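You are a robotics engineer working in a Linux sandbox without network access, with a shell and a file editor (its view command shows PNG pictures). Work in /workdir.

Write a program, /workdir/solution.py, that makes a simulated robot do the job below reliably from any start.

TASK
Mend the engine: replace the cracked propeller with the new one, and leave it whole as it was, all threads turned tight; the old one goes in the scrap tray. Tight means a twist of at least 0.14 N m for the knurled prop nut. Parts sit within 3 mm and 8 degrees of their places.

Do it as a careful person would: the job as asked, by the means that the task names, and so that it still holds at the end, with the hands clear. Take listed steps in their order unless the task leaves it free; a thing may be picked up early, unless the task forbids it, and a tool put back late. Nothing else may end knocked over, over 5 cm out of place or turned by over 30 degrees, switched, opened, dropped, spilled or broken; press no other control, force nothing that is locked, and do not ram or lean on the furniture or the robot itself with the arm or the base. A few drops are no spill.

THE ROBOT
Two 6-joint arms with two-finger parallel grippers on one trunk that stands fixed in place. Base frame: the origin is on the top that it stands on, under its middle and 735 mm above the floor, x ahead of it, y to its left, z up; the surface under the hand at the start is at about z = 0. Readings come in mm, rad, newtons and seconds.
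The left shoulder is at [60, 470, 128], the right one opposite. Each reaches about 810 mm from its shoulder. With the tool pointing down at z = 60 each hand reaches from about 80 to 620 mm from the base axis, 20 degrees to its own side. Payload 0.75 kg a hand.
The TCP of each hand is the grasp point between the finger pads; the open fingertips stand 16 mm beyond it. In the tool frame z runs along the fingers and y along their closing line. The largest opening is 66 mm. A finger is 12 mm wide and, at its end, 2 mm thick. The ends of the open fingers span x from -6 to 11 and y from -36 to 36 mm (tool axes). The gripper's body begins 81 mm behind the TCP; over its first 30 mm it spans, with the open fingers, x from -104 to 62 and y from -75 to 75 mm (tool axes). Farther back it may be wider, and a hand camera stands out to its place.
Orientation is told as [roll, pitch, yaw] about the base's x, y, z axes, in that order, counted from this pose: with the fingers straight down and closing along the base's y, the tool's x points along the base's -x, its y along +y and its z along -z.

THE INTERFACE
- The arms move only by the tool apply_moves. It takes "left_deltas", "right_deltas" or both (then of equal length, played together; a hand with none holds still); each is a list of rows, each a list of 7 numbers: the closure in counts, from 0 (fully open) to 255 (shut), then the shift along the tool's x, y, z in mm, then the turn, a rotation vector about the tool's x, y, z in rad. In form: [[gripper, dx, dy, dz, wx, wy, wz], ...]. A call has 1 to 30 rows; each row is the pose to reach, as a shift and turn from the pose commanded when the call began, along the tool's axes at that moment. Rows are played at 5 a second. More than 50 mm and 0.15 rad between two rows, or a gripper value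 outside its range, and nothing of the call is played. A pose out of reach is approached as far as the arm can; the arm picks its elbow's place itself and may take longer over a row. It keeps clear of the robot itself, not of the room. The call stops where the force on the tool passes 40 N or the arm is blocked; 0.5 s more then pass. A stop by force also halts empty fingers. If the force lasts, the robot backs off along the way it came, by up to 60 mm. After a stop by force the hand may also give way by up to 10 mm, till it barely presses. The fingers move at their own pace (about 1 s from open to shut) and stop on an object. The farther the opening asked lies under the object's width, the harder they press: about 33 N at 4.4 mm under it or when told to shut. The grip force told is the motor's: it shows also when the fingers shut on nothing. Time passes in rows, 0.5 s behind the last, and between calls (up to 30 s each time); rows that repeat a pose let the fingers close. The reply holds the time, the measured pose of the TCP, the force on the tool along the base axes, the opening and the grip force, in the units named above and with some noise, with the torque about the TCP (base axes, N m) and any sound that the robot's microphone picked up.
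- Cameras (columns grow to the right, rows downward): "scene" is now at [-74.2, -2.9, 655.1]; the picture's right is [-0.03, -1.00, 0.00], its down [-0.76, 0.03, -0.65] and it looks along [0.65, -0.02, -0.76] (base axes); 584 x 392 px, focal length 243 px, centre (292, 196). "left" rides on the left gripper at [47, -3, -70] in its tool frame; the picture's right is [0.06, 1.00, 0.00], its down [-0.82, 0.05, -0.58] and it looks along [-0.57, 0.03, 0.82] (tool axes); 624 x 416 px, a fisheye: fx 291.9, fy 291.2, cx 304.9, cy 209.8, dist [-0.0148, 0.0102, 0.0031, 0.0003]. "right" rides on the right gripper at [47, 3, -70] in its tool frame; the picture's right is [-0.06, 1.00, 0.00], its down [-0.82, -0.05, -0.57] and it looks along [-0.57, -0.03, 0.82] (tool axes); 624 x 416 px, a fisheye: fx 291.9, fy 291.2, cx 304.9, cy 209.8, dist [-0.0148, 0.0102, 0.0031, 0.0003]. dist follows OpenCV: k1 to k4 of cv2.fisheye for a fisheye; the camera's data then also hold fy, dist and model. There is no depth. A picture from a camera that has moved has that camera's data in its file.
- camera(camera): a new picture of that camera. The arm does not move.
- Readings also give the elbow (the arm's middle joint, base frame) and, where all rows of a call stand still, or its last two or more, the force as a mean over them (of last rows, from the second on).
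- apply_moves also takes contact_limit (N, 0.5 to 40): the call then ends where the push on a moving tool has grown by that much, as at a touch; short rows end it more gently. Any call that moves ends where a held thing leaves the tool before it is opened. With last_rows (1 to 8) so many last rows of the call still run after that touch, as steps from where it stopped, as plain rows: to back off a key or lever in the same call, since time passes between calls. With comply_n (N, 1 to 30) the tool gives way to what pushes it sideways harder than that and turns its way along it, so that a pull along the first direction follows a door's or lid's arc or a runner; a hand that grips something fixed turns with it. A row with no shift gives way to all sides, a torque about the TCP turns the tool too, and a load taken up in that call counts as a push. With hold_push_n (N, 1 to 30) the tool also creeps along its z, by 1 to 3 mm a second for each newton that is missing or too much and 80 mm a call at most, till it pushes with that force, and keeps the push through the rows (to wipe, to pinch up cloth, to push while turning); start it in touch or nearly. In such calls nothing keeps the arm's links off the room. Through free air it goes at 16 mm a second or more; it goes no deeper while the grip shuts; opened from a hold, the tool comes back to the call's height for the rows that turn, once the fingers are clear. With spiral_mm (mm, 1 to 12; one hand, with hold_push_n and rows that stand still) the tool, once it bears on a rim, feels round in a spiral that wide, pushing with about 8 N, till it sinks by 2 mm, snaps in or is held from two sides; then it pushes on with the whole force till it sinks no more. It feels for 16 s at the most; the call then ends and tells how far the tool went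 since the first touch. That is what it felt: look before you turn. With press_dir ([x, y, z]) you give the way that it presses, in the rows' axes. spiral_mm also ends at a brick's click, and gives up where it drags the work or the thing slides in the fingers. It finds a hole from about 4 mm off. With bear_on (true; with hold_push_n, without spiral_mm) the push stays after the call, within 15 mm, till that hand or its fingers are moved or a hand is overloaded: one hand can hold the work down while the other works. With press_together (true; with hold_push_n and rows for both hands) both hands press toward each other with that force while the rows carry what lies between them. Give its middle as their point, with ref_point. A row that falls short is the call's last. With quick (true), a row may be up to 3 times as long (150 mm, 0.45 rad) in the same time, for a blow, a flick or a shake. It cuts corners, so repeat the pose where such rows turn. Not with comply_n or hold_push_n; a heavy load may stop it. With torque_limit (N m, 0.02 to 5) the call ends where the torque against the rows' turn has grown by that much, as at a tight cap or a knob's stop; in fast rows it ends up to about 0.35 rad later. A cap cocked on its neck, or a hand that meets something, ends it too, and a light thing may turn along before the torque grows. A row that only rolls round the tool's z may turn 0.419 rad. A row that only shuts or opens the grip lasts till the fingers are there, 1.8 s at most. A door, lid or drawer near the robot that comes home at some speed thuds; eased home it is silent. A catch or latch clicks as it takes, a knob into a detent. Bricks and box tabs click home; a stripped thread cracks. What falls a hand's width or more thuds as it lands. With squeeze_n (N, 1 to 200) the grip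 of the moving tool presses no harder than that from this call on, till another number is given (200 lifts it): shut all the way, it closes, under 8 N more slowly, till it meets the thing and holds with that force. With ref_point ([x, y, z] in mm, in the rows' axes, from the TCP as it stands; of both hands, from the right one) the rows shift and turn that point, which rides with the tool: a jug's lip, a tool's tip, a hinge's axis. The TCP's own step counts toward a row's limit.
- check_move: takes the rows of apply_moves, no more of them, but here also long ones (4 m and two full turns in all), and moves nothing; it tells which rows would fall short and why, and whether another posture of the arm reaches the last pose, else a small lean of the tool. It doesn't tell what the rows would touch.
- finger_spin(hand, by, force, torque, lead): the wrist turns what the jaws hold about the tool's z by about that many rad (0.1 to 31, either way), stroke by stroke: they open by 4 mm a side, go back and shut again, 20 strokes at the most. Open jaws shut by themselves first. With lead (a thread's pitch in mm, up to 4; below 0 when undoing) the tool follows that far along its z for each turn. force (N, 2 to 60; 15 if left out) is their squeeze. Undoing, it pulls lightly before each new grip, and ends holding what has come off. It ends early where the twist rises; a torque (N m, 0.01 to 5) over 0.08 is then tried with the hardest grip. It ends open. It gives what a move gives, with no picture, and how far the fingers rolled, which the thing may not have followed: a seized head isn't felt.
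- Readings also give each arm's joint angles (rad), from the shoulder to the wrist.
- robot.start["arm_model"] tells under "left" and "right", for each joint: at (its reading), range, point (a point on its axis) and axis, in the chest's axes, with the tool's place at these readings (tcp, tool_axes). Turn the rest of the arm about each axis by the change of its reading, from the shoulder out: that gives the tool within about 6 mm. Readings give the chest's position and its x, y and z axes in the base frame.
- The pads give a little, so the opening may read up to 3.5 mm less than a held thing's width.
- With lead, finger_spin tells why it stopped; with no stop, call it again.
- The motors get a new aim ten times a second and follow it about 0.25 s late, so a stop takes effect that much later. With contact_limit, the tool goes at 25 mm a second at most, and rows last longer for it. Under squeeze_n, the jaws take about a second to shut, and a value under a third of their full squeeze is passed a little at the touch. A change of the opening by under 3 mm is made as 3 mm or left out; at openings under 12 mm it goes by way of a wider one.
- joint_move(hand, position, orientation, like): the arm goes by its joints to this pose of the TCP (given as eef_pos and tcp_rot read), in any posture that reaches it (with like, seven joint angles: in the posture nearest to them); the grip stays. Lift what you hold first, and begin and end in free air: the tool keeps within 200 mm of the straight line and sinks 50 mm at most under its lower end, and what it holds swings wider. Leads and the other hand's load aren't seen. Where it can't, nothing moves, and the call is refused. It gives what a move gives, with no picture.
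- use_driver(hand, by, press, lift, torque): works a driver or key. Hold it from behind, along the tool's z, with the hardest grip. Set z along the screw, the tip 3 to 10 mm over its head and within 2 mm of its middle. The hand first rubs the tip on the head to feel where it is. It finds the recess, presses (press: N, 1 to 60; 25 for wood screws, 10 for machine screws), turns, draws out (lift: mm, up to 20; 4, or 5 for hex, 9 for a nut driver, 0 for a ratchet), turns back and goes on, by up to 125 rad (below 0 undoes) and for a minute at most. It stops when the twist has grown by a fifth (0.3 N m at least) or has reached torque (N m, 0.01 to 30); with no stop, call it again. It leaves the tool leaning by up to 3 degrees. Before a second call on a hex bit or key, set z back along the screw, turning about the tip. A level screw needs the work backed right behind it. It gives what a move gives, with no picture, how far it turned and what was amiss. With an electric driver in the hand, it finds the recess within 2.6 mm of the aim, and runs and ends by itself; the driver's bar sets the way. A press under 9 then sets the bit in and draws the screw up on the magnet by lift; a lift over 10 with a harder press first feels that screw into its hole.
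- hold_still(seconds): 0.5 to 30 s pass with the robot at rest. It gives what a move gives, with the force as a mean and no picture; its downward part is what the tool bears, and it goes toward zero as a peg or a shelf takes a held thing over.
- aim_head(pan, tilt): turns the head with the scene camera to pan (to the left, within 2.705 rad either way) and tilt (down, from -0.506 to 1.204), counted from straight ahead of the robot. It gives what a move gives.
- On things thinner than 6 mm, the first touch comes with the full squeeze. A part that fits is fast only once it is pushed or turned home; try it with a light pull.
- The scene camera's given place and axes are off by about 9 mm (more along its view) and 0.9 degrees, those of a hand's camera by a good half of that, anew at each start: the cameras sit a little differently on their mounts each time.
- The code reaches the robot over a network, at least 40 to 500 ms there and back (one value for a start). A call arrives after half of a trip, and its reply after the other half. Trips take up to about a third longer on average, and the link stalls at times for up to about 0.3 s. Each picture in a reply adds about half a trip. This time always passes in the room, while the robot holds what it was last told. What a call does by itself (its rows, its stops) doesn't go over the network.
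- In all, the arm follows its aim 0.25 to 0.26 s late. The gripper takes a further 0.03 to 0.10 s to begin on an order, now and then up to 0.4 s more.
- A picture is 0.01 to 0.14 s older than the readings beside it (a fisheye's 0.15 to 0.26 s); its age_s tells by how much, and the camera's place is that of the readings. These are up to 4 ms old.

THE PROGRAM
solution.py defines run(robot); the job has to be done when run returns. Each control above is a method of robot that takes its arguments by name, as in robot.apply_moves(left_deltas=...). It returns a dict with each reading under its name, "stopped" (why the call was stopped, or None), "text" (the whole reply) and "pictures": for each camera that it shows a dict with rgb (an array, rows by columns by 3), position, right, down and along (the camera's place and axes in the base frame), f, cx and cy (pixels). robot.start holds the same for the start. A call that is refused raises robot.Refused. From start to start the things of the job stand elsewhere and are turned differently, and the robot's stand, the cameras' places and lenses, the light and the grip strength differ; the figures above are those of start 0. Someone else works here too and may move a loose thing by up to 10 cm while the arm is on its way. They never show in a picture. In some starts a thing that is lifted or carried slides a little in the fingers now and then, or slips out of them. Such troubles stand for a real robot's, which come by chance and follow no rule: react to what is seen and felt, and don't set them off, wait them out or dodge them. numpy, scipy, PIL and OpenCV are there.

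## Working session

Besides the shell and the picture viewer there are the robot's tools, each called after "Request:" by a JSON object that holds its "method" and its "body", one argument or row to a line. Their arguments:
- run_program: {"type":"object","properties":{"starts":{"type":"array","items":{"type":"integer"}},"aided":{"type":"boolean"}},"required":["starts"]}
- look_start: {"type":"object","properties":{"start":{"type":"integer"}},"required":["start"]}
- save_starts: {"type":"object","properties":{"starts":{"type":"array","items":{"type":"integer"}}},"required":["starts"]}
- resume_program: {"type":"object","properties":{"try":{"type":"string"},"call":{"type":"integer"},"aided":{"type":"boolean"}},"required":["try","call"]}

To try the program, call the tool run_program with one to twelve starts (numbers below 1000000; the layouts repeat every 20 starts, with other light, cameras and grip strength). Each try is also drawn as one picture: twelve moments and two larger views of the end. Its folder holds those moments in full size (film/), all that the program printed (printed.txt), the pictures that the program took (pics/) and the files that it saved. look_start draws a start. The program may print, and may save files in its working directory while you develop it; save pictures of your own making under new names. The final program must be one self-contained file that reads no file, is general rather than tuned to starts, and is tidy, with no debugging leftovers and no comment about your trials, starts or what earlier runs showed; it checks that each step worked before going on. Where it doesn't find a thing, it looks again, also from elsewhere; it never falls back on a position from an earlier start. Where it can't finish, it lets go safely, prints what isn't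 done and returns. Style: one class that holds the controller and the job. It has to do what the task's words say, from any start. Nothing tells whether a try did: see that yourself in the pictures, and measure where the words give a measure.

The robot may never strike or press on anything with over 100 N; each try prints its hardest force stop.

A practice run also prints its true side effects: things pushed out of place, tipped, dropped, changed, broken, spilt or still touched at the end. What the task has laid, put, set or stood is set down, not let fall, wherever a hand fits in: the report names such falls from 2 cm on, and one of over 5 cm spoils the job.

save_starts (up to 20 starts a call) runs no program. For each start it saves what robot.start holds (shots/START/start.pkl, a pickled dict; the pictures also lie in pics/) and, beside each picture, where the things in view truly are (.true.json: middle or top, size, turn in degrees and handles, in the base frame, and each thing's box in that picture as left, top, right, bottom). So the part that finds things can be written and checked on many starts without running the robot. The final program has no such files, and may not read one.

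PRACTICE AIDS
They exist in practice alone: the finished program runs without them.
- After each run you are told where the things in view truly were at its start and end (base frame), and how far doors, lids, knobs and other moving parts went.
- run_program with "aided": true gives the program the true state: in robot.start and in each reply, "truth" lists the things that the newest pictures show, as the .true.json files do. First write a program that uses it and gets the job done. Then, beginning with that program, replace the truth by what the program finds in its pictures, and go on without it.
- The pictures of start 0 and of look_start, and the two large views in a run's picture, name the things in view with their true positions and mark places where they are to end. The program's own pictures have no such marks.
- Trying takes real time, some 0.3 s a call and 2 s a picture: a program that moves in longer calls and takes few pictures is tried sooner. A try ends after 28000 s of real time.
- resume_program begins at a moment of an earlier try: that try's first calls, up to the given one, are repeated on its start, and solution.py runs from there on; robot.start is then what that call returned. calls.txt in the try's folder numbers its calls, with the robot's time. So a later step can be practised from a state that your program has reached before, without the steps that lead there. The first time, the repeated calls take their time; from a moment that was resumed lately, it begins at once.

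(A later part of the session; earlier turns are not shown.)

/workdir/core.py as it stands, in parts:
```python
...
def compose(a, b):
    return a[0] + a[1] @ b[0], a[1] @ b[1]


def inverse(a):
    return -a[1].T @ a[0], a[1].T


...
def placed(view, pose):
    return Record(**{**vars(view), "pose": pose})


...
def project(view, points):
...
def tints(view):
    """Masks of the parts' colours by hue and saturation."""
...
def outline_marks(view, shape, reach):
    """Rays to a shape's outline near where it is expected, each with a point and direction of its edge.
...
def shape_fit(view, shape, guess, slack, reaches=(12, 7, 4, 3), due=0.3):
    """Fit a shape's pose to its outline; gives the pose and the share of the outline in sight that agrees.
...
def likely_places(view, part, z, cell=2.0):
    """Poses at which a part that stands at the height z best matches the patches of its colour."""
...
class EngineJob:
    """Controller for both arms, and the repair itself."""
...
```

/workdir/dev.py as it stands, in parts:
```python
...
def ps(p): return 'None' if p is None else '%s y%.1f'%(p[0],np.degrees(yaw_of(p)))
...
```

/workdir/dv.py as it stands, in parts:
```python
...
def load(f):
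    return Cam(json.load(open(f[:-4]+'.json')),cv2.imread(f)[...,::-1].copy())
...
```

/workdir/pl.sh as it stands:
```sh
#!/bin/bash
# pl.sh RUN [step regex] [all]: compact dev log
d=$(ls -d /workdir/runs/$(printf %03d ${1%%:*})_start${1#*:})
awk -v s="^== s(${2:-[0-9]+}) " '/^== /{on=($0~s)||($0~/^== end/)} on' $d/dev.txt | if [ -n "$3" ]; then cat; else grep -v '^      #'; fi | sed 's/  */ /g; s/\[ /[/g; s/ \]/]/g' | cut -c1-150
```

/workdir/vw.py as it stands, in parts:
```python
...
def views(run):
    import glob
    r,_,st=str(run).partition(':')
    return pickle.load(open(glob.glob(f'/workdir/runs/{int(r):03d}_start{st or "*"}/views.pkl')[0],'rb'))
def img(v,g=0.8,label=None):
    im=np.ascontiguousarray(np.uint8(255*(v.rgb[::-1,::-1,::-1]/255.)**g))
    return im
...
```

View /tmp/m.png

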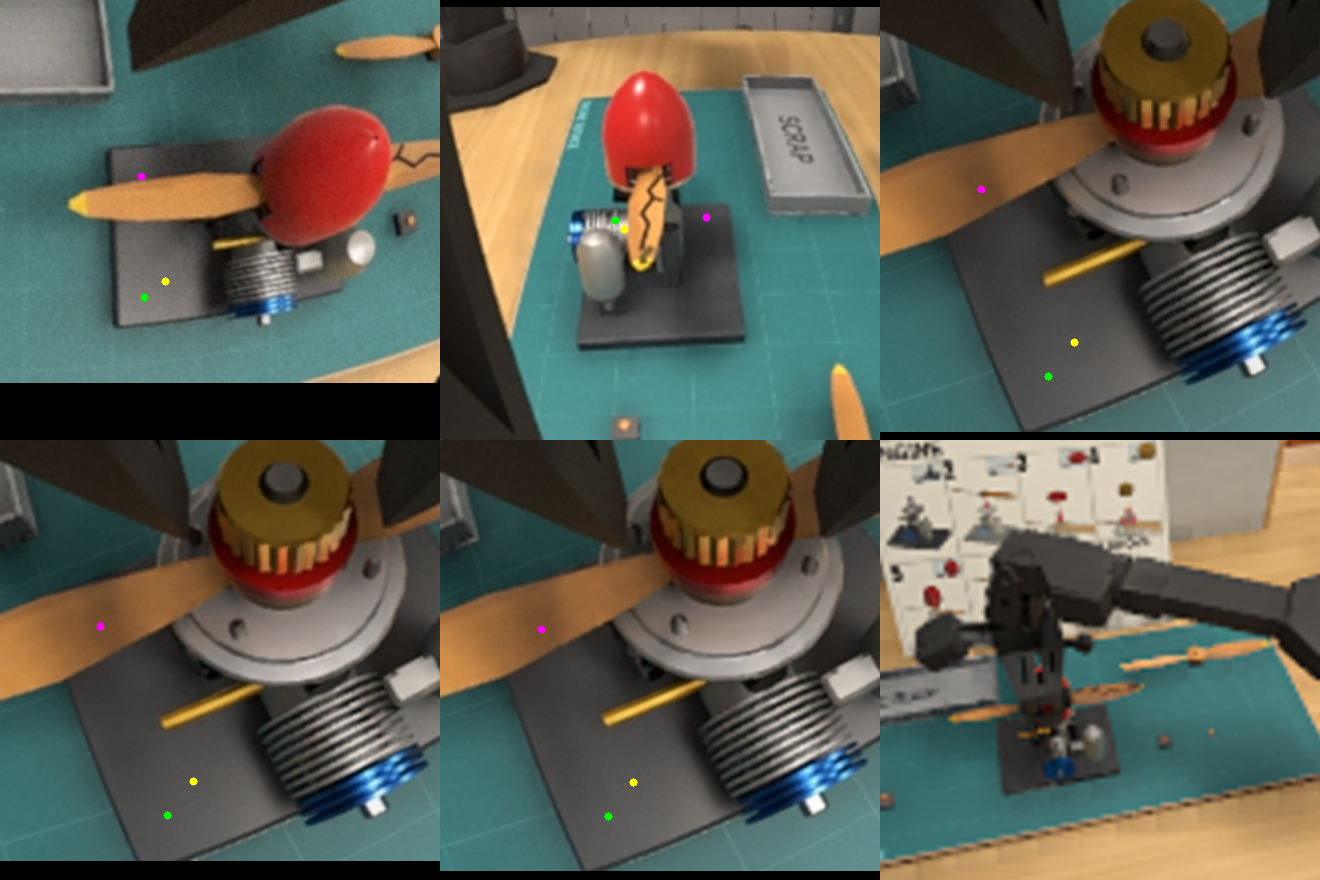

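```bash
cd /workdir; echo 100; ./pl.sh 29:100 4 all | cut -c1-115 | awk '/held|TRUE.*nut|lower|FEEL|see prop|!!/' | head -24; echo 101; ./pl.sh 29:101 '[0-9]+' | cut -c1-115 | awk '/^==|SETB|DISP|FEEL|False.*y-?[0-9]/' | head -40 | tr '\n' ';' | cut -c1-1200; echo; echo 107;  ./pl.sh 29:107 2 | tail -22 | cut -c1-100; echo 108; ./pl.sh 29:108 5 | sed -n 1,22p | cut -c1-100
```

```text
100
 see prop nut True [0.1 -140.7 12.] y-0.0 
 see prop nut True [0.1 -140.7 12.] y-0.0 
 lower True [-0.6 -141. 12.7] goal [0.1 -140.7 12.] drag 2.9
 see prop nut True [0.1 -140.9 12.] y-0.0 
 TRUE #346 knurled prop nut [1. -139. 12. 202. 0.]
 TRUE #348 knurled prop nut [-1. -141. 12. 202. 1.]
 TRUE #349 knurled prop nut [-1. -141. 14. 202. 1.]
 TRUE #350 knurled prop nut [0. -140. 19. 202. 1.]
 TRUE #351 knurled prop nut [1. -140. 24. 202. 0.]
 TRUE #352 knurled prop nut [1. -139. 28. 202. 0.]
 TRUE #353 knurled prop nut [0. -140. 172. 202. 2.]
 TRUE #354 knurled prop nut [-45. -5. 181. 203. 0.]
 held [9.7 -0.3 2.1] world [-45.2 -19.1 192.6] y0.4 tilt [0.3 -8.5] 
 TRUE #356 knurled prop nut [-41. 4. 179. 203. 4.]
 TRUE #357 knurled prop nut [-41. 8. 177. 203. 7.]
 TRUE #358 knurled prop nut [-40. 8. 171. 203. 8.]
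 TRUE #359 knurled prop nut [-41. 10. 165. 203. 8.]
 TRUE #360 knurled prop nut [-40. 12. 161. 203. 8.]
 TRUE #361 knurled prop nut [-41. 11. 152. 203. 9.]
 TRUE #362 knurled prop nut [-40. 13. 152. 203. 9.]
 TRUE #363 knurled prop nut [-40. 13. 149. 203. 9.]
 TRUE #364 knurled prop nut [-40. 13. 146. 203. 9.]
 TRUE #365 knurled prop nut [-41. 11. 141. 203. 9.]
 TRUE #368 knurled prop nut [-41. 12. 138. 202. 9.]
101
== s0 #0 find the things;== s1 #5 take the spinner cone off;== s2 #71 take the nut off;== s3 #242 displace; DISPLACED (-30, -160);== s4 #302 on; see engine False [-40.9 -2.4 12.] y0.7 ; FEEL;== s5 #385 off;== s6 #432 displace; DISPLACED (20, -150);== s7 #498 on; see engine False [-40.7 -2.7 12.] y1.0 ; see engine False [-40.7 -2.7 12.] y1.0 ; FEEL; see engine False [-41.3 -3.4 12.] y1.0 ; see engine False [-41.3 -3.4 12.] y1.0 ; see engine False [-41.3 -3.4 12.] y1.0 ; FEEL; see engine False [-41.3 -3.4 12.] y1.0 ; see engine False [-41.3 -3.4 12.] y1.0 ; see prop nut False [-41.3 -3.4 134.] y1.0 | stand [-41.3 -3.4 12.] y1.0; SETBACK the prop nut does not sit right;== s7 #612 on; SETBACK the fingers missed the prop nut;== s7 #634 on;== s8 #681 off;== s9 #726 displace; DISPLACED (-25, -265);== s10 #786 on; see prop nut False [0.3 -230.3 12.] y-0.3 ; see prop nut False [0.3 -230.3 12.] y-0.3 ; see prop nut False [0.3 -230.3 12.] y-0.3 ; see prop nut False [0.3 -230.3 12.] y-0.3 ; see prop nut False [0.3 -230.3 12.] y-0.3 ; see prop nut False [0.3 -230.3 12.] y-0.3 ; see prop nut False [0.3 -230.3 12.] y-0.3 ;== end #803 t1229 real 1967;

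107
 view21 #198 r sup43 sur [0. -0.2 -0.3] tool [0.8 -237.6 74.6]
 held [-0.1 -0.1 19.1] world [1. -237.4 55.5] y-0.0 tilt [-0.3 -0.1] 
 TRUE #199 knurled prop nut [-3. -237. 49. -48. 1.]
 TRUE #200 knurled prop nut [-4. -238. 42. -48. 0.]
 TRUE #201 knurled prop nut [-4. -239. 35. -48. 0.]
 DROP prop nut 35.304622841524925
 TRUE #202 knurled prop nut [-3. -238. 12. -50. 0.]
 SETBACK the prop nut slipped out of the fingers
== s2 #215 take the nut off
 view22 #217 r sup104 sur [0.5 0.2 -0.2] tool [0.5 -244. 199.2]
 see prop nut False None 
 view23 #219 r sup93 sur [-0.2 -0.3 0.4] tool [-30.3 -131.6 253.5]
 see prop nut False None 
 view24 #221 r sup111 sur [0.2 0.3 -0.8] tool [59.9 -201. 253.7]
 see prop nut False None 
 view25 #223 r sup104 sur [-0. -0.1 0.6] tool [-67.8 -259.5 250.8]
 see prop nut False None 
 view26 #225 r sup115 sur [0.1 0.4 0.4] tool [-39.5 -102.2 253.9]
 see prop nut False None 
 view27 #227 r sup91 sur [-0. 0.1 -0.2] tool [-38. -249.6 248.6]
 see prop nut False None 
== end #227 t409 real 632
108
== s5 #349 put the new propeller on
 view32 #353 r sup66 sur [-0.3 0.2 -0.] tool [70.4 -216.1 91.1]
 see new propeller True [70. -219.8 20.1] y0.0 
 lower True [69.5 -220. 20.4] goal [70. -219.8 20.1] drag 3.2
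 view33 #367 r sup44 sur [0.2 -0.3 0.2] tool [69.7 -217.4 38.6]
 see new propeller True [70.1 -219.8 20.] y0.0 
 TRUE #371 new propeller [73. -220. 23. 1. 1.]
 TRUE #372 new propeller [72. -221. 25. 1. 1.]
 TRUE #373 new propeller [72. -221. 28. 1. 1.]
 TRUE #374 new propeller [73. -220. 34. 1. 1.]
 DROP new propeller 35.34392022344561
 TRUE #375 new propeller [56. -221. 8. 6. 25.]
 SETBACK the new propeller slipped out of the fingers
== s5 #388 put the new propeller on
 view34 #390 r sup94 sur [-0.1 0.6 -0.6] tool [67.2 -219.1 202.7]
 see new propeller True [50.6 -224.5 17.1] y3.8 
 view35 #395 r sup35 sur [0.4 0.3 0.3] tool [54.2 -226.2 96.8]
 see new propeller False [50.6 -224.5 17.1] y3.8 
 view36 #399 r sup79 sur [-0.4 -0.3 -0.1] tool [49.9 -268.6 220.7]
 see new propeller True [51.3 -221.9 13.4] y4.5 
 view37 #403 r sup35 sur [0.2 0.3 0.4] tool [55.1 -224. 94.]
 see new propeller False [51.3 -221.9 13.4] y4.5 
```

```bash
cd /workdir; python - <<'E'
from vw import *
st=pickle.load(open('shots/0/start.pkl','rb'))
class R: start=st; Refused=Exception
J=EngineJob(R); ims=[]
V7,V1,V0=views('29:107'),views('29:101'),views('29:100')
for v,p in [(V7[i],(-3,-238,12)) for i in (22,24,25,27)]+[(v,(-25,-265,12)) for v in V1[-7:-3]]:
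    g=(np.array(p,float),np.eye(3)); f=shape_fit(v,J.nut,g,[8,8,0,0,0,0],due=.75); pv=placed(v,compose(inverse(f[0]),v.pose)); m,c,t=outline_marks(pv,J.nut,3)
    print(ps(f[0]),round(f[1],2),len(m),c,t,[(x[0][:2],round(shape_fit(v,J.nut,x,[8,8,0,0,0,0],due=.75)[1],2)) for x in likely_places(v,J.nut,12)])
    q=project(v,g[0]+[0,0,6]); x,y=int(q[0]),int(q[1]); w=40
    b=tints(v)['brass']; im=v.rgb[...,::-1].copy(); im2=im.copy(); im2[b]=(255,0,255)
    ims.append(np.vstack([cv2.resize(cv2.copyMakeBorder(i,w,w,w,w,0)[y:y+2*w,x:x+2*w][::-1,::-1],(160,160),interpolation=cv2.INTER_CUBIC) for i in (im,im2)]))
top=np.hstack(ims)
i=[k for k,v in enumerate(V0) if v.n==355][0]
bot=np.hstack([img(V0[i]),img(V0[i+1])]); bot=cv2.copyMakeBorder(bot,0,0,0,top.shape[1]-bot.shape[1],0)
cv2.imwrite('/tmp/m.png',np.vstack([top,bot])); print(i,V0[i].hold[0],V0[i+1].hold[0])
E
```

```text
[   0.6 -239.1   12. ] y0.0 0.6 29 29 29 [(array([   0., -238.]), np.float64(0.6)), (array([-68.,  -4.]), np.float64(0.13)), (array([-68., 134.]), np.float64(0.23)), (array([-68., 258.]), 0.0), (array([-58.,  60.]), np.float64(0.17))]
[  -3. -238.   12.] y0.0 0.0 0 25 25 [(array([-88., 242.]), np.float64(0.27)), (array([-86., 160.]), np.float64(0.17)), (array([-86.,  72.]), np.float64(0.23)), (array([-92., 196.]), 0.0), (array([-82.,  44.]), np.float64(0.2))]
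[   0.7 -238.7   12. ] y0.0 0.53 24 24 24 [(array([   0., -240.]), np.float64(0.53)), (array([-28., 100.]), np.float64(0.33)), (array([-28., -22.]), np.float64(0.07)), (array([-32., 212.]), 0.0), (array([-32., 254.]), 0.0)]
[   0.7 -239.    12. ] y-0.0 0.5 24 24 24 [(array([   0., -238.]), np.float64(0.5)), (array([-16.,  74.]), np.float64(0.4)), (array([-20., 170.]), np.float64(0.23)), (array([-16., -46.]), np.float64(0.2)), (array([-10.,   0.]), np.float64(0.2))]
[ -25.9 -264.3   12. ] y-0.0 0.5 36 56 56 [(array([ -24., -264.]), np.float64(0.5)), (array([ -30., -200.]), 0.0)]
[ -24.6 -265.1   12. ] y0.0 0.6 28 28 28 [(array([ -24., -266.]), np.float64(0.6)), (array([-36.,  26.]), np.float64(0.23)), (array([-44., 160.]), np.float64(0.23)), (array([-66., 310.]), 0.0), (array([-34.,  92.]), 0.0)]
[ -25. -265.   12.] y0.0 0.0 0 0 27 [(array([-28.,  64.]), np.float64(0.37)), (array([-38., 160.]), np.float64(0.2)), (array([-46., 240.]), np.float64(0.2)), (array([-42., 186.]), 0.0), (array([-20., -58.]), np.float64(0.33))]Traceback (most recent call last):
  File "<stdin>", line 11, in <module>
cv2.error: OpenCV(4.12.0) /io/opencv/modules/imgproc/src/resize.cpp:4208: error: (-215:Assertion failed) !ssize.empty() in function 'resize'
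```

View /tmp/m.png

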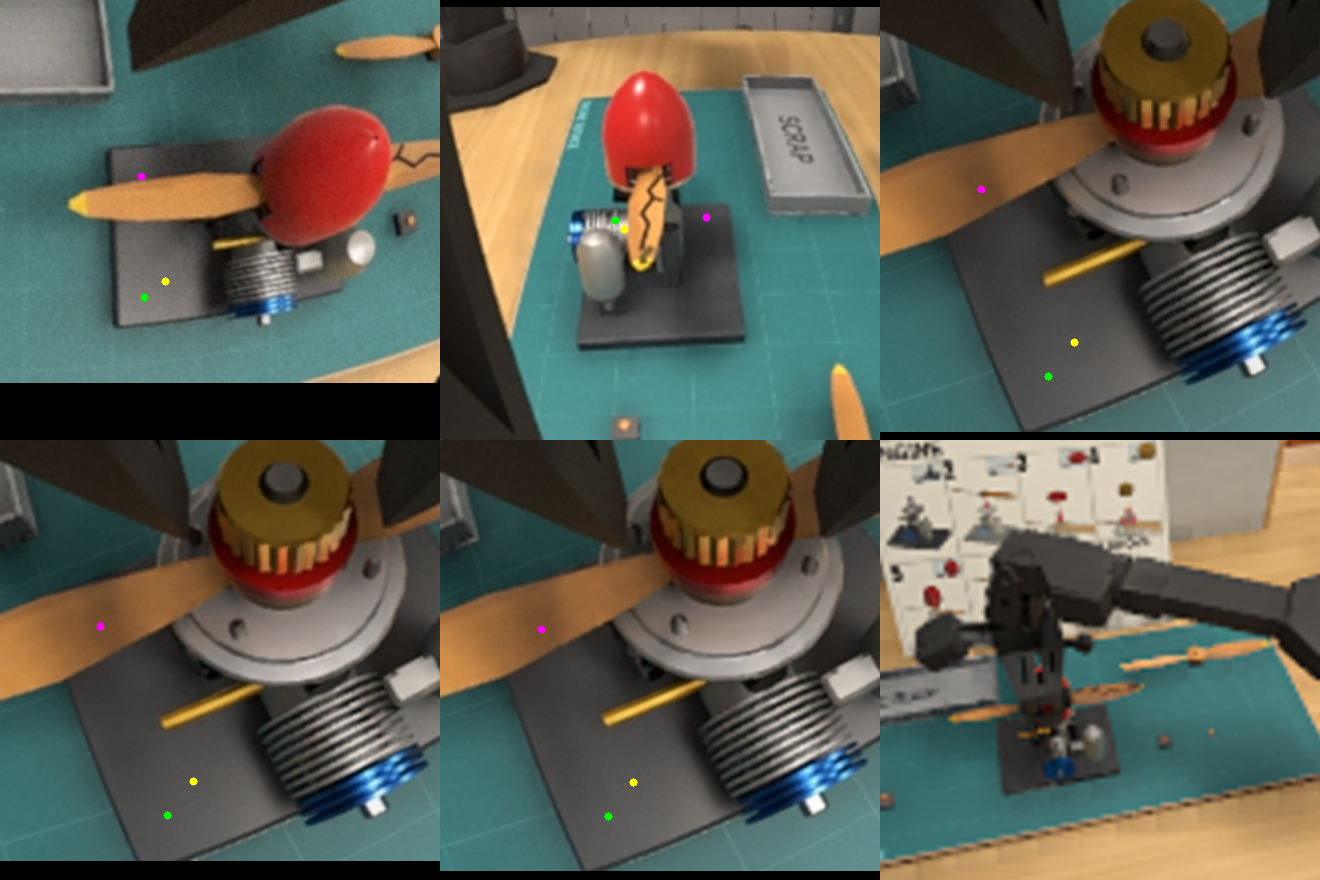

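```bash
cd /workdir && wc -l core.py && sed -n 1,420p core.py
```

```text
1448 core.py
"""Replace the cracked propeller of a model engine with a two-armed robot.

All work is planned in the frame of the teal board (origin under its middle, mm).
The outline and grid of its mat give the true pose of a hand camera in every
picture, and the finger outlines give the place of that camera on the hand.
"""
from itertools import product
from types import SimpleNamespace as Record

import cv2
import numpy as np
from scipy.spatial.transform import Rotation

JOINTS = [0, 1, 3, 4, 5, 6]
DOWN = np.diag([-1.0, 1.0, -1.0])
UP = np.array([0.0, 0.0, 1.0])
WIDEST = 66.0
TIP = 16.0

MAT_Z = 12.0
MAT_HALF = np.array([147.0, 347.0])
MAT_GRID = (np.arange(-120, 131, 50) * 294 / 300, np.arange(-325, 326, 50) * 694 / 700)
EDGE_BLEED_PX = 0.35
WARM_WHITE = np.array([1.055, 1.0, 0.9])

# Three outline edges of a finger, two points each: tool x, distance behind the pad, tool z.
FINGER_EDGES = np.array([[[-2.96, 0.15, 12.0], [-19.69, 4.91, -33.0]],
                         [[1.5, -0.05, 16.0], [7.0, -0.05, 16.0]],
                         [[8.19, 2.30, 15.0], [13.31, 12.75, -10.0]]])

# Sections of a blade: radius, half its width, how far its edges lie above and below its middle.
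BLADE = [(13, 5.2, 2.6), (25, 7.6, 4.0), (40, 9.6, 3.5), (55, 10.8, 3.2), (70, 10.4, 2.5), (85, 9.2, 1.9),
         (100, 7.0, 1.1), (108, 5.4, 0.8), (114, 1.2, 0.0)]


# Heights above the table, and the way the hands work over the engine.
SHAFT_TOP = 142.0
NUT_HOME = 126.0
TRAY_FLOOR = 16.0
PEG_Z = 20.0
TRANSIT_Z = 200.0
LEAN = 0.52
STROKE = 1.25 * np.pi
TIGHT = 0.23


class Setback(Exception):
    """A trouble after which the step can be tried again."""


class Failed(Exception):
    """A trouble that ends the job."""


# ---------------------------------------------------------------- geometry

def turn(vector):
    return Rotation.from_rotvec(vector).as_matrix()


def turn_vector(matrix):
    return Rotation.from_matrix(matrix).as_rotvec()


def unit(v):
    return v / np.linalg.norm(v, axis=-1, keepdims=True)


def skew(v):
    return np.cross(np.eye(3), v)


def upright(yaw):
    """Tool axes with the fingers straight down."""
    return turn(UP * yaw) @ DOWN


def leaning(yaw, lean):
    """Tool axes that close across blades at this yaw, and lean along them."""
    return turn(UP * yaw) @ turn([lean, 0, 0]) @ upright(np.pi / 2)


def yaw_of(pose):
    """The heading of a part that looks alike after half a turn."""
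    return np.arctan(pose[1][1, 0] / (pose[1][0, 0] + 1e-9))


def nearest_rotation(matrix):
    u, _, vt = np.linalg.svd(matrix)
    return u @ vt


def nudged(pose, twist):
    return pose[0] + twist[:3], turn(twist[3:6]) @ pose[1]


def twist_between(a, b):
    return np.r_[b[0] - a[0], turn_vector(b[1] @ a[1].T)]


def compose(a, b):
    return a[0] + a[1] @ b[0], a[1] @ b[1]


def inverse(a):
    return -a[1].T @ a[0], a[1].T


def yaw_between(a, b):
    return (yaw_of(b) - yaw_of(a) + np.pi / 2) % np.pi - np.pi / 2


def moved(a, b):
    """Whether two poses of a part differ by more than a hand can make up for on its way down."""
    return np.linalg.norm((a[0] - b[0])[:2]) > 4 or abs(yaw_between(a, b)) > 0.15


def lies_within(pose, other, half_x, half_y):
    return bool(other) and (np.abs(compose(inverse(other), pose)[0][:2]) < (half_x, half_y)).all()


def robust_fit(residuals, x, prior_cov, scale, rounds=5):
    """Gauss-Newton with Cauchy weights and a zero-mean prior; gives x, its covariance, residuals."""
    x = np.array(x, float)
    steps = np.sqrt(np.diag(prior_cov)) * 1e-3
    prior = np.linalg.inv(prior_cov)
    for _ in range(rounds):
        r = residuals(x)
        jac = np.stack([(residuals(x + s) - r) / s.max() for s in np.diag(steps)], 1)
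        weight = 1 / (scale ** 2 + r ** 2)
        cov = np.linalg.inv(jac.T @ (jac * weight[:, None]) + prior)
        x -= cov @ (jac.T @ (weight * r) + prior @ x)
    return x, cov, residuals(x)


def arm_geometry(model, chest):
    return Record(at=np.array(model["at"])[JOINTS], points=np.array(model["point"])[JOINTS] + chest,
                  axes=unit(np.array(model["axis"])[JOINTS]), range=np.array(model["range"])[JOINTS],
                  tool=(np.array(model["tcp"]) + chest, nearest_rotation(np.array(model["tool_axes"]).T)))


def forward(arm, q):
    """Tool pose, Jacobian and joint places at the joint angles q."""
    link, axes, points = (np.zeros(3), np.eye(3)), [], []
    for axis, point, angle in zip(arm.axes, arm.points, q - arm.at):
        axes.append(link[1] @ axis)
        points.append(link[1] @ point + link[0])
        rot = turn(axis * angle)
        link = compose(link, (point - rot @ point, rot))
    tool = compose(link, arm.tool)
    axes, points = np.array(axes), np.array(points)
    return tool, np.vstack([np.cross(axes, tool[0] - points).T, axes.T]), points


def joints_for(arm, pose, q):
    q = np.array(q, float)
    scale = np.array([1, 1, 1, 200, 200, 200.0])
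    for _ in range(40):
        tool, jac, _ = forward(arm, q)
        jac = jac * scale[:, None]
        step = np.linalg.solve(jac.T @ jac + 25 * np.eye(6), jac.T @ (twist_between(tool, pose) * scale))
        q += step * min(1, 0.25 / (np.abs(step).max() + 1e-12))
        q[2] = max(q[2], arm.range[2, 0])
        if np.abs(step).max() < 1e-4:
            break
    return q


# ---------------------------------------------------------------- cameras

def white_balance(rgb):
    """Gains that take a camera's colour cast away, judged by the pale things in its picture."""
    pixels = cv2.blur(np.ascontiguousarray(rgb), (5, 5)).reshape(-1, 3).astype(float)
    low, high = pixels.min(1), pixels.max(1)
    pale = pixels[(low > 0.72 * high) & (low > 90) & (high < 245)]
    return np.clip(WARM_WHITE / np.median(pale / pale[:, 1:2], 0), 0.8, 1.25) if len(pale) > 2000 else np.ones(3)


def view_of(picture, gains):
    axes = nearest_rotation(np.array([picture["right"], picture["down"], picture["along"]]).T)
    return Record(rgb=np.ascontiguousarray(np.clip(picture["rgb"] * gains + 0.5, 0, 255), np.uint8),
                  pose=(np.array(picture["position"], float), axes),
                  focal=np.array([picture["f"], picture.get("fy", picture["f"])]),
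                  centre=np.array([picture["cx"], picture["cy"]]), dist=picture.get("dist"), fingers=(), hidden=None)


def placed(view, pose):
    return Record(**{**vars(view), "pose": pose})


def lens_gain(view, angle):
    a2 = angle * angle
    k = view.dist
    return 1 + a2 * (k[0] + a2 * (k[1] + a2 * (k[2] + a2 * k[3])))


def project(view, points):
    q = (np.asarray(points, float) - view.pose[0]) @ view.pose[1]
    if view.dist is None:
        return view.centre + view.focal * q[..., :2] / q[..., 2:]
    r = np.hypot(q[..., 0], q[..., 1]) + 1e-9
    angle = np.arctan2(r, q[..., 2])
    return view.centre + view.focal * q[..., :2] * (angle * lens_gain(view, angle) / r)[..., None]


def camera_rays(view, pixels):
    m = (np.asarray(pixels, float) - view.centre) / view.focal
    if view.dist is None:
        return unit(np.concatenate([m, np.ones_like(m[..., :1])], -1))
    bent = np.linalg.norm(m, axis=-1, keepdims=True) + 1e-9
    angle = bent
    for _ in range(5):
        angle = bent / lens_gain(view, angle)
    return np.concatenate([m * np.sin(angle) / bent, np.cos(angle)], -1)


def on_level(view, pixels, z):
    rays = camera_rays(view, pixels) @ view.pose[1].T
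    return view.pose[0] + rays * ((z - view.pose[0][2]) / np.minimum(rays[..., 2], -1e-3))[..., None]


def sample(image, pixels):
    flat = pixels.reshape(len(pixels), -1, 2).astype(np.float32)
    values = cv2.remap(image, flat[..., 0], flat[..., 1], cv2.INTER_LINEAR)
    return values.reshape(pixels.shape[:-1] + image.shape[2:])


def colours(view):
    """Masks of the colours that matter, judged by ratios so that brightness does not count."""
    if not hasattr(view, "masks"):
        r, g, b = np.moveaxis(cv2.GaussianBlur(view.rgb, (0, 0), 1.0).astype(np.float32) + 4, 2, 0)
        view.masks = Record(teal=(g > 1.12 * r) & (g > 0.72 * b) & (b > 0.6 * g) & (g > 22),
                            wood=(r > 1.08 * g) & (r < 1.9 * g) & (g > 1.05 * b) & (r > 60),
                            red=(r > 2.2 * g) & (r > 2.0 * b) & (r > 45))
    return view.masks


def morph(mask, operation, size):
    return cv2.morphologyEx(mask.astype(np.uint8), operation, np.ones((size, size), np.uint8)) > 0


def step_place(slope, offsets, peak):
    """Sub-sample place of a step from the top half of the slope's peak."""
    near = np.abs(np.arange(len(slope)) - peak) <= 6
    weight = np.clip(slope - 0.5 * slope[peak], 0, None) * near
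    return weight @ offsets / weight.sum()


# ---------------------------------------------------------------- the mat as a calibration target

def line_errors(view, pose, rays, lines):
    """Pixel distances of rays from mat lines, each given as (axis, coordinate)."""
    world = rays @ pose[1].T
    axis = lines[:, 0].astype(int)
    across, drop = lines[:, 1] - pose[0][axis], pose[0][2] - MAT_Z
    return view.focal[0] * (world[np.arange(len(axis)), axis] * drop + world[:, 2] * across) / np.hypot(across, drop)


def mat_rim(view):
    """Pixels where the mat meets the table: next to wood, and on the convex hull of the large teal patches."""
    masks = colours(view)
    _, labels, stats, _ = cv2.connectedComponentsWithStats(np.uint8(morph(masks.teal, cv2.MORPH_OPEN, 5)))
    teal = (labels > 0) & (stats[labels, cv2.CC_STAT_AREA] > 600)
    rows, columns = np.nonzero(teal & ~morph(teal, cv2.MORPH_ERODE, 3))
    pixels = np.c_[columns, rows].astype(float)
    if len(pixels) < 50:
        return pixels
    points = np.float32(on_level(view, pixels, MAT_Z)[:, :2])
    hull = cv2.convexHull(points)
    outermost = np.array([cv2.pointPolygonTest(hull, tuple(point), True) < 5 for point in points])
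    return pixels[outermost & morph(masks.wood, cv2.MORPH_DILATE, 7)[rows, columns]]


def outline_fit(view, pose_of, cov):
    """Pull the camera onto the mat's outline from some centimetres off."""
    pixels = mat_rim(placed(view, pose_of(np.zeros(6))))[::2]
    rays = camera_rays(view, pixels)
    sides = np.array([(axis, sign * MAT_HALF[axis]) for axis in (0, 1) for sign in (1, -1)])
    x = np.zeros(len(cov))
    for gate, scale in ((90, 40), (55, 20), (30, 8), (18, 4), (8, 2), (5, 1.5)):
        pose = pose_of(x)
        points = on_level(placed(view, pose), pixels, MAT_Z)
        gaps = np.abs(points[:, [0, 0, 1, 1]] - sides[:, 1])
        stretch = np.maximum(1, ((points - pose[0]) ** 2).sum(1) / (350 * pose[0][2]))
        near = (gaps.min(1) < gate * stretch) & (np.abs(points[:, :2]) < MAT_HALF + 2 * gate).all(1)
        lines = sides[gaps.argmin(1)][near]
        x, _, _ = robust_fit(lambda x: line_errors(view, pose_of(x), rays[near], lines), x, cov / 4, scale, 3)
    return x


def mat_strips(view, image, pieces, half_width, half_length):
    across = np.linspace(-half_width, half_width, 41)
    along = np.linspace(-half_length, half_length, 25)
    a, b = np.broadcast_arrays(pieces[:, 1, None, None] + across[:, None], pieces[:, 2, None, None] + along)
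    first = pieces[:, 0, None, None] == 0
    points = np.stack([np.where(first, a, b), np.where(first, b, a), np.full_like(a, MAT_Z)], -1)
    return sample(image, project(view, points)), across, along


def mat_marks(view, reach):
    """Measure the grid lines and the outline near where they are expected; gives rays and lines."""
    masks = colours(view)
    if not hasattr(view, "mat_layers"):
        rgb = view.rgb.astype(np.float32)
        grey = np.log(rgb @ np.float32([0.35, 0.45, 0.2]) + 8)
        ridge = cv2.GaussianBlur(grey, (0, 0), 0.9) - cv2.GaussianBlur(grey, (0, 0), 2.5)
        view.mat_layers = np.dstack([ridge, morph(masks.teal, cv2.MORPH_ERODE, 7), rgb[..., 0],
                                     masks.wood * 1.0 - masks.teal]).astype(np.float32)
    found = []
    pieces = np.array([(axis, at, mid) for axis in (0, 1) for at in MAT_GRID[axis]
                       for mid in (MAT_GRID[1 - axis][1:] + MAT_GRID[1 - axis][:-1]) / 2])
    strips, across, along = mat_strips(view, view.mat_layers, pieces, reach, 22)
    for (axis, at, mid), strip in zip(pieces, strips):
        clear = strip[..., 1].min(0) > 0.99
        if clear.sum() < 10:
            continue
        profile = strip[:, clear, 0].mean(1)
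        k = profile.argmax()
        if 2 <= k < len(across) - 2 and profile[k] > 0.003:
            shift = (profile[k - 2] - profile[k + 2]) / (profile[k - 2] - 2 * profile[k] + profile[k + 2] - 1e-9)
            found.append((axis, at, mid + along[clear].mean(), across[k] + shift * (across[1] - across[0])))
    pieces = np.array([(axis, sign * MAT_HALF[axis], mid) for axis in (0, 1) for sign in (1, -1)
                       for mid in np.arange(22 - MAT_HALF[1 - axis], MAT_HALF[1 - axis] - 20, 25)])
    strips, across, _ = mat_strips(view, view.mat_layers, pieces, reach + 3, 12)
    for (axis, at, mid), strip in zip(pieces, strips):
        profile = strip.mean(1)[::int(np.sign(at))]
        slope = np.gradient(profile[:, 2])
        k = slope.argmax()
        if profile[:3, 3].mean() < -0.95 and profile[-3:, 3].mean() > 0.9 and 3 <= k < len(across) - 3:
            drop = view.pose[0][2] - MAT_Z
            side, far = at - view.pose[0][int(axis)], mid - view.pose[0][1 - int(axis)]
            mm_per_px = np.sqrt(side ** 2 + far ** 2 + drop ** 2) * np.hypot(side, drop) / drop / view.focal[0]
            found.append((axis, at, mid, np.sign(at) * (step_place(slope, across, k) + EDGE_BLEED_PX * mm_per_px)))
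    axis, at, mid, off = np.array(found).reshape(-1, 4).T
    points = np.c_[np.where(axis == 0, at + off, mid), np.where(axis == 0, mid, at + off), np.full_like(at, MAT_Z)]
    return unit((points - view.pose[0]) @ view.pose[1]), np.c_[axis, at]


def mat_fit(view, pose_of, cov, x, anchor):
    """Refine the camera on grid and outline; gives x, its covariance and how well it is supported.

    With anchor, the outline has to agree along both axes, since the grid alone also fits a whole cell off.
    """
    for reach in (8, 5, 3.5):
        rays, lines = mat_marks(placed(view, pose_of(x)), reach)
        x, fitted, errors = robust_fit(lambda x: line_errors(view, pose_of(x), rays, lines), x, cov, reach / 10)
    good = np.abs(errors) < 0.4
    met = [lines[good & (lines[:, 0] == axis), 1] for axis in (0, 1)]
    spread = all(len(np.unique(places)) >= 2 for places in met)
    anchored = all((np.abs(places) == half).sum() >= 3 for places, half in zip(met, MAT_HALF))
    return x, fitted, good.sum() if spread and good.sum() > 0.6 * len(good) and (anchored or not anchor) else 0


# ---------------------------------------------------------------- the fingers as a calibration target

def finger_lines(opening):
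    for side in (1, -1):
        for number, edge in enumerate(FINGER_EDGES):
            a, b = (edge + [0, opening / 2, 0]) * [1, side, 1]
            yield a, b, np.array([1.0, 0, 0] if number == 2 else [0, -side, 0]), 5 if number == 1 else 14


def finger_marks(view, opening, reach):
    """Rays to the finger outlines near where they are expected, with the ends of each one's edge."""
    image = cv2.GaussianBlur(view.rgb.astype(np.float32), (0, 0), 0.7)
    offsets = np.arange(-reach - 3, reach + 3.01, 0.5)
    found = []
    for a, b, outward, count in finger_lines(opening):
        points = np.linspace(a, b, count)
        pixels = project(view, points)
        along = unit(project(view, points + (b - a) * 0.01) - pixels)
        normal = along[:, ::-1] * [1, -1]
        normal *= np.sign(((project(view, points + outward) - pixels) * normal).sum())
        grid = (pixels[:, None, None] + offsets[:, None, None] * normal[:, None, None]
                + np.arange(-2, 3)[:, None] * along[:, None, None])
        for pixel, way, profile in zip(pixels, normal, sample(image, grid).mean(2).max(2)):
            slope = np.gradient(profile)
            k = 6 + (slope / (profile + 10))[6:-6].argmax()
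            if slope[k] > 2.5 and profile[k - 6] < 85:
                k += slope[k - 2:k + 3].argmax() - 2
                found.append(np.r_[camera_rays(view, pixel + way * step_place(slope, offsets, k)), a, b])
    return np.array(found).reshape(-1, 9)


def finger_planes(mount, opening):
    """For each finger the outward normals, in camera axes, of the planes through its outline edges."""
    normals = []
    for a, b, outward, _ in finger_lines(opening):
        normal = unit(np.cross(a - mount[0], b - mount[0]))
        normals.append(normal * np.sign(normal @ outward) @ mount[1])
    return np.reshape(normals, (2, 3, 3))


def mount_fit(views, nominal):
    """The camera's true pose in the tool frame from (view, opening) pairs, and its support."""
    cov = np.diag(np.r_[[4.5] * 3, [0.007] * 3] ** 2)

    def errors(x, marks):
        place, axes = nudged(nominal, x)
        normals = unit(np.cross(marks[:, 3:6] - place, marks[:, 6:] - place))
        return views[0][0].focal[0] * ((marks[:, :3] @ axes.T) * normals).sum(1)

    best = (nominal, 0)
    for shift in [np.zeros(3), *(8 * np.eye(3)), *(-8 * np.eye(3))]:
        x = np.r_[shift, np.zeros(3)]
        for reach in (28, 14, 7, 4, 3):
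            marks = np.vstack([finger_marks(placed(view, nudged(nominal, x)), opening, reach)
                               for view, opening in views])
            x, _, left_over = robust_fit(lambda x: errors(x, marks), x, cov, reach / 8)
        support = (np.abs(left_over) < 0.4).sum() / (66 * len(views))
        if support > best[1]:
            best = (nudged(nominal, x), support)
        if support > 0.7:
            break
    return best


# ---------------------------------------------------------------- finding parts by their outlines

def lathe(*profile):
```

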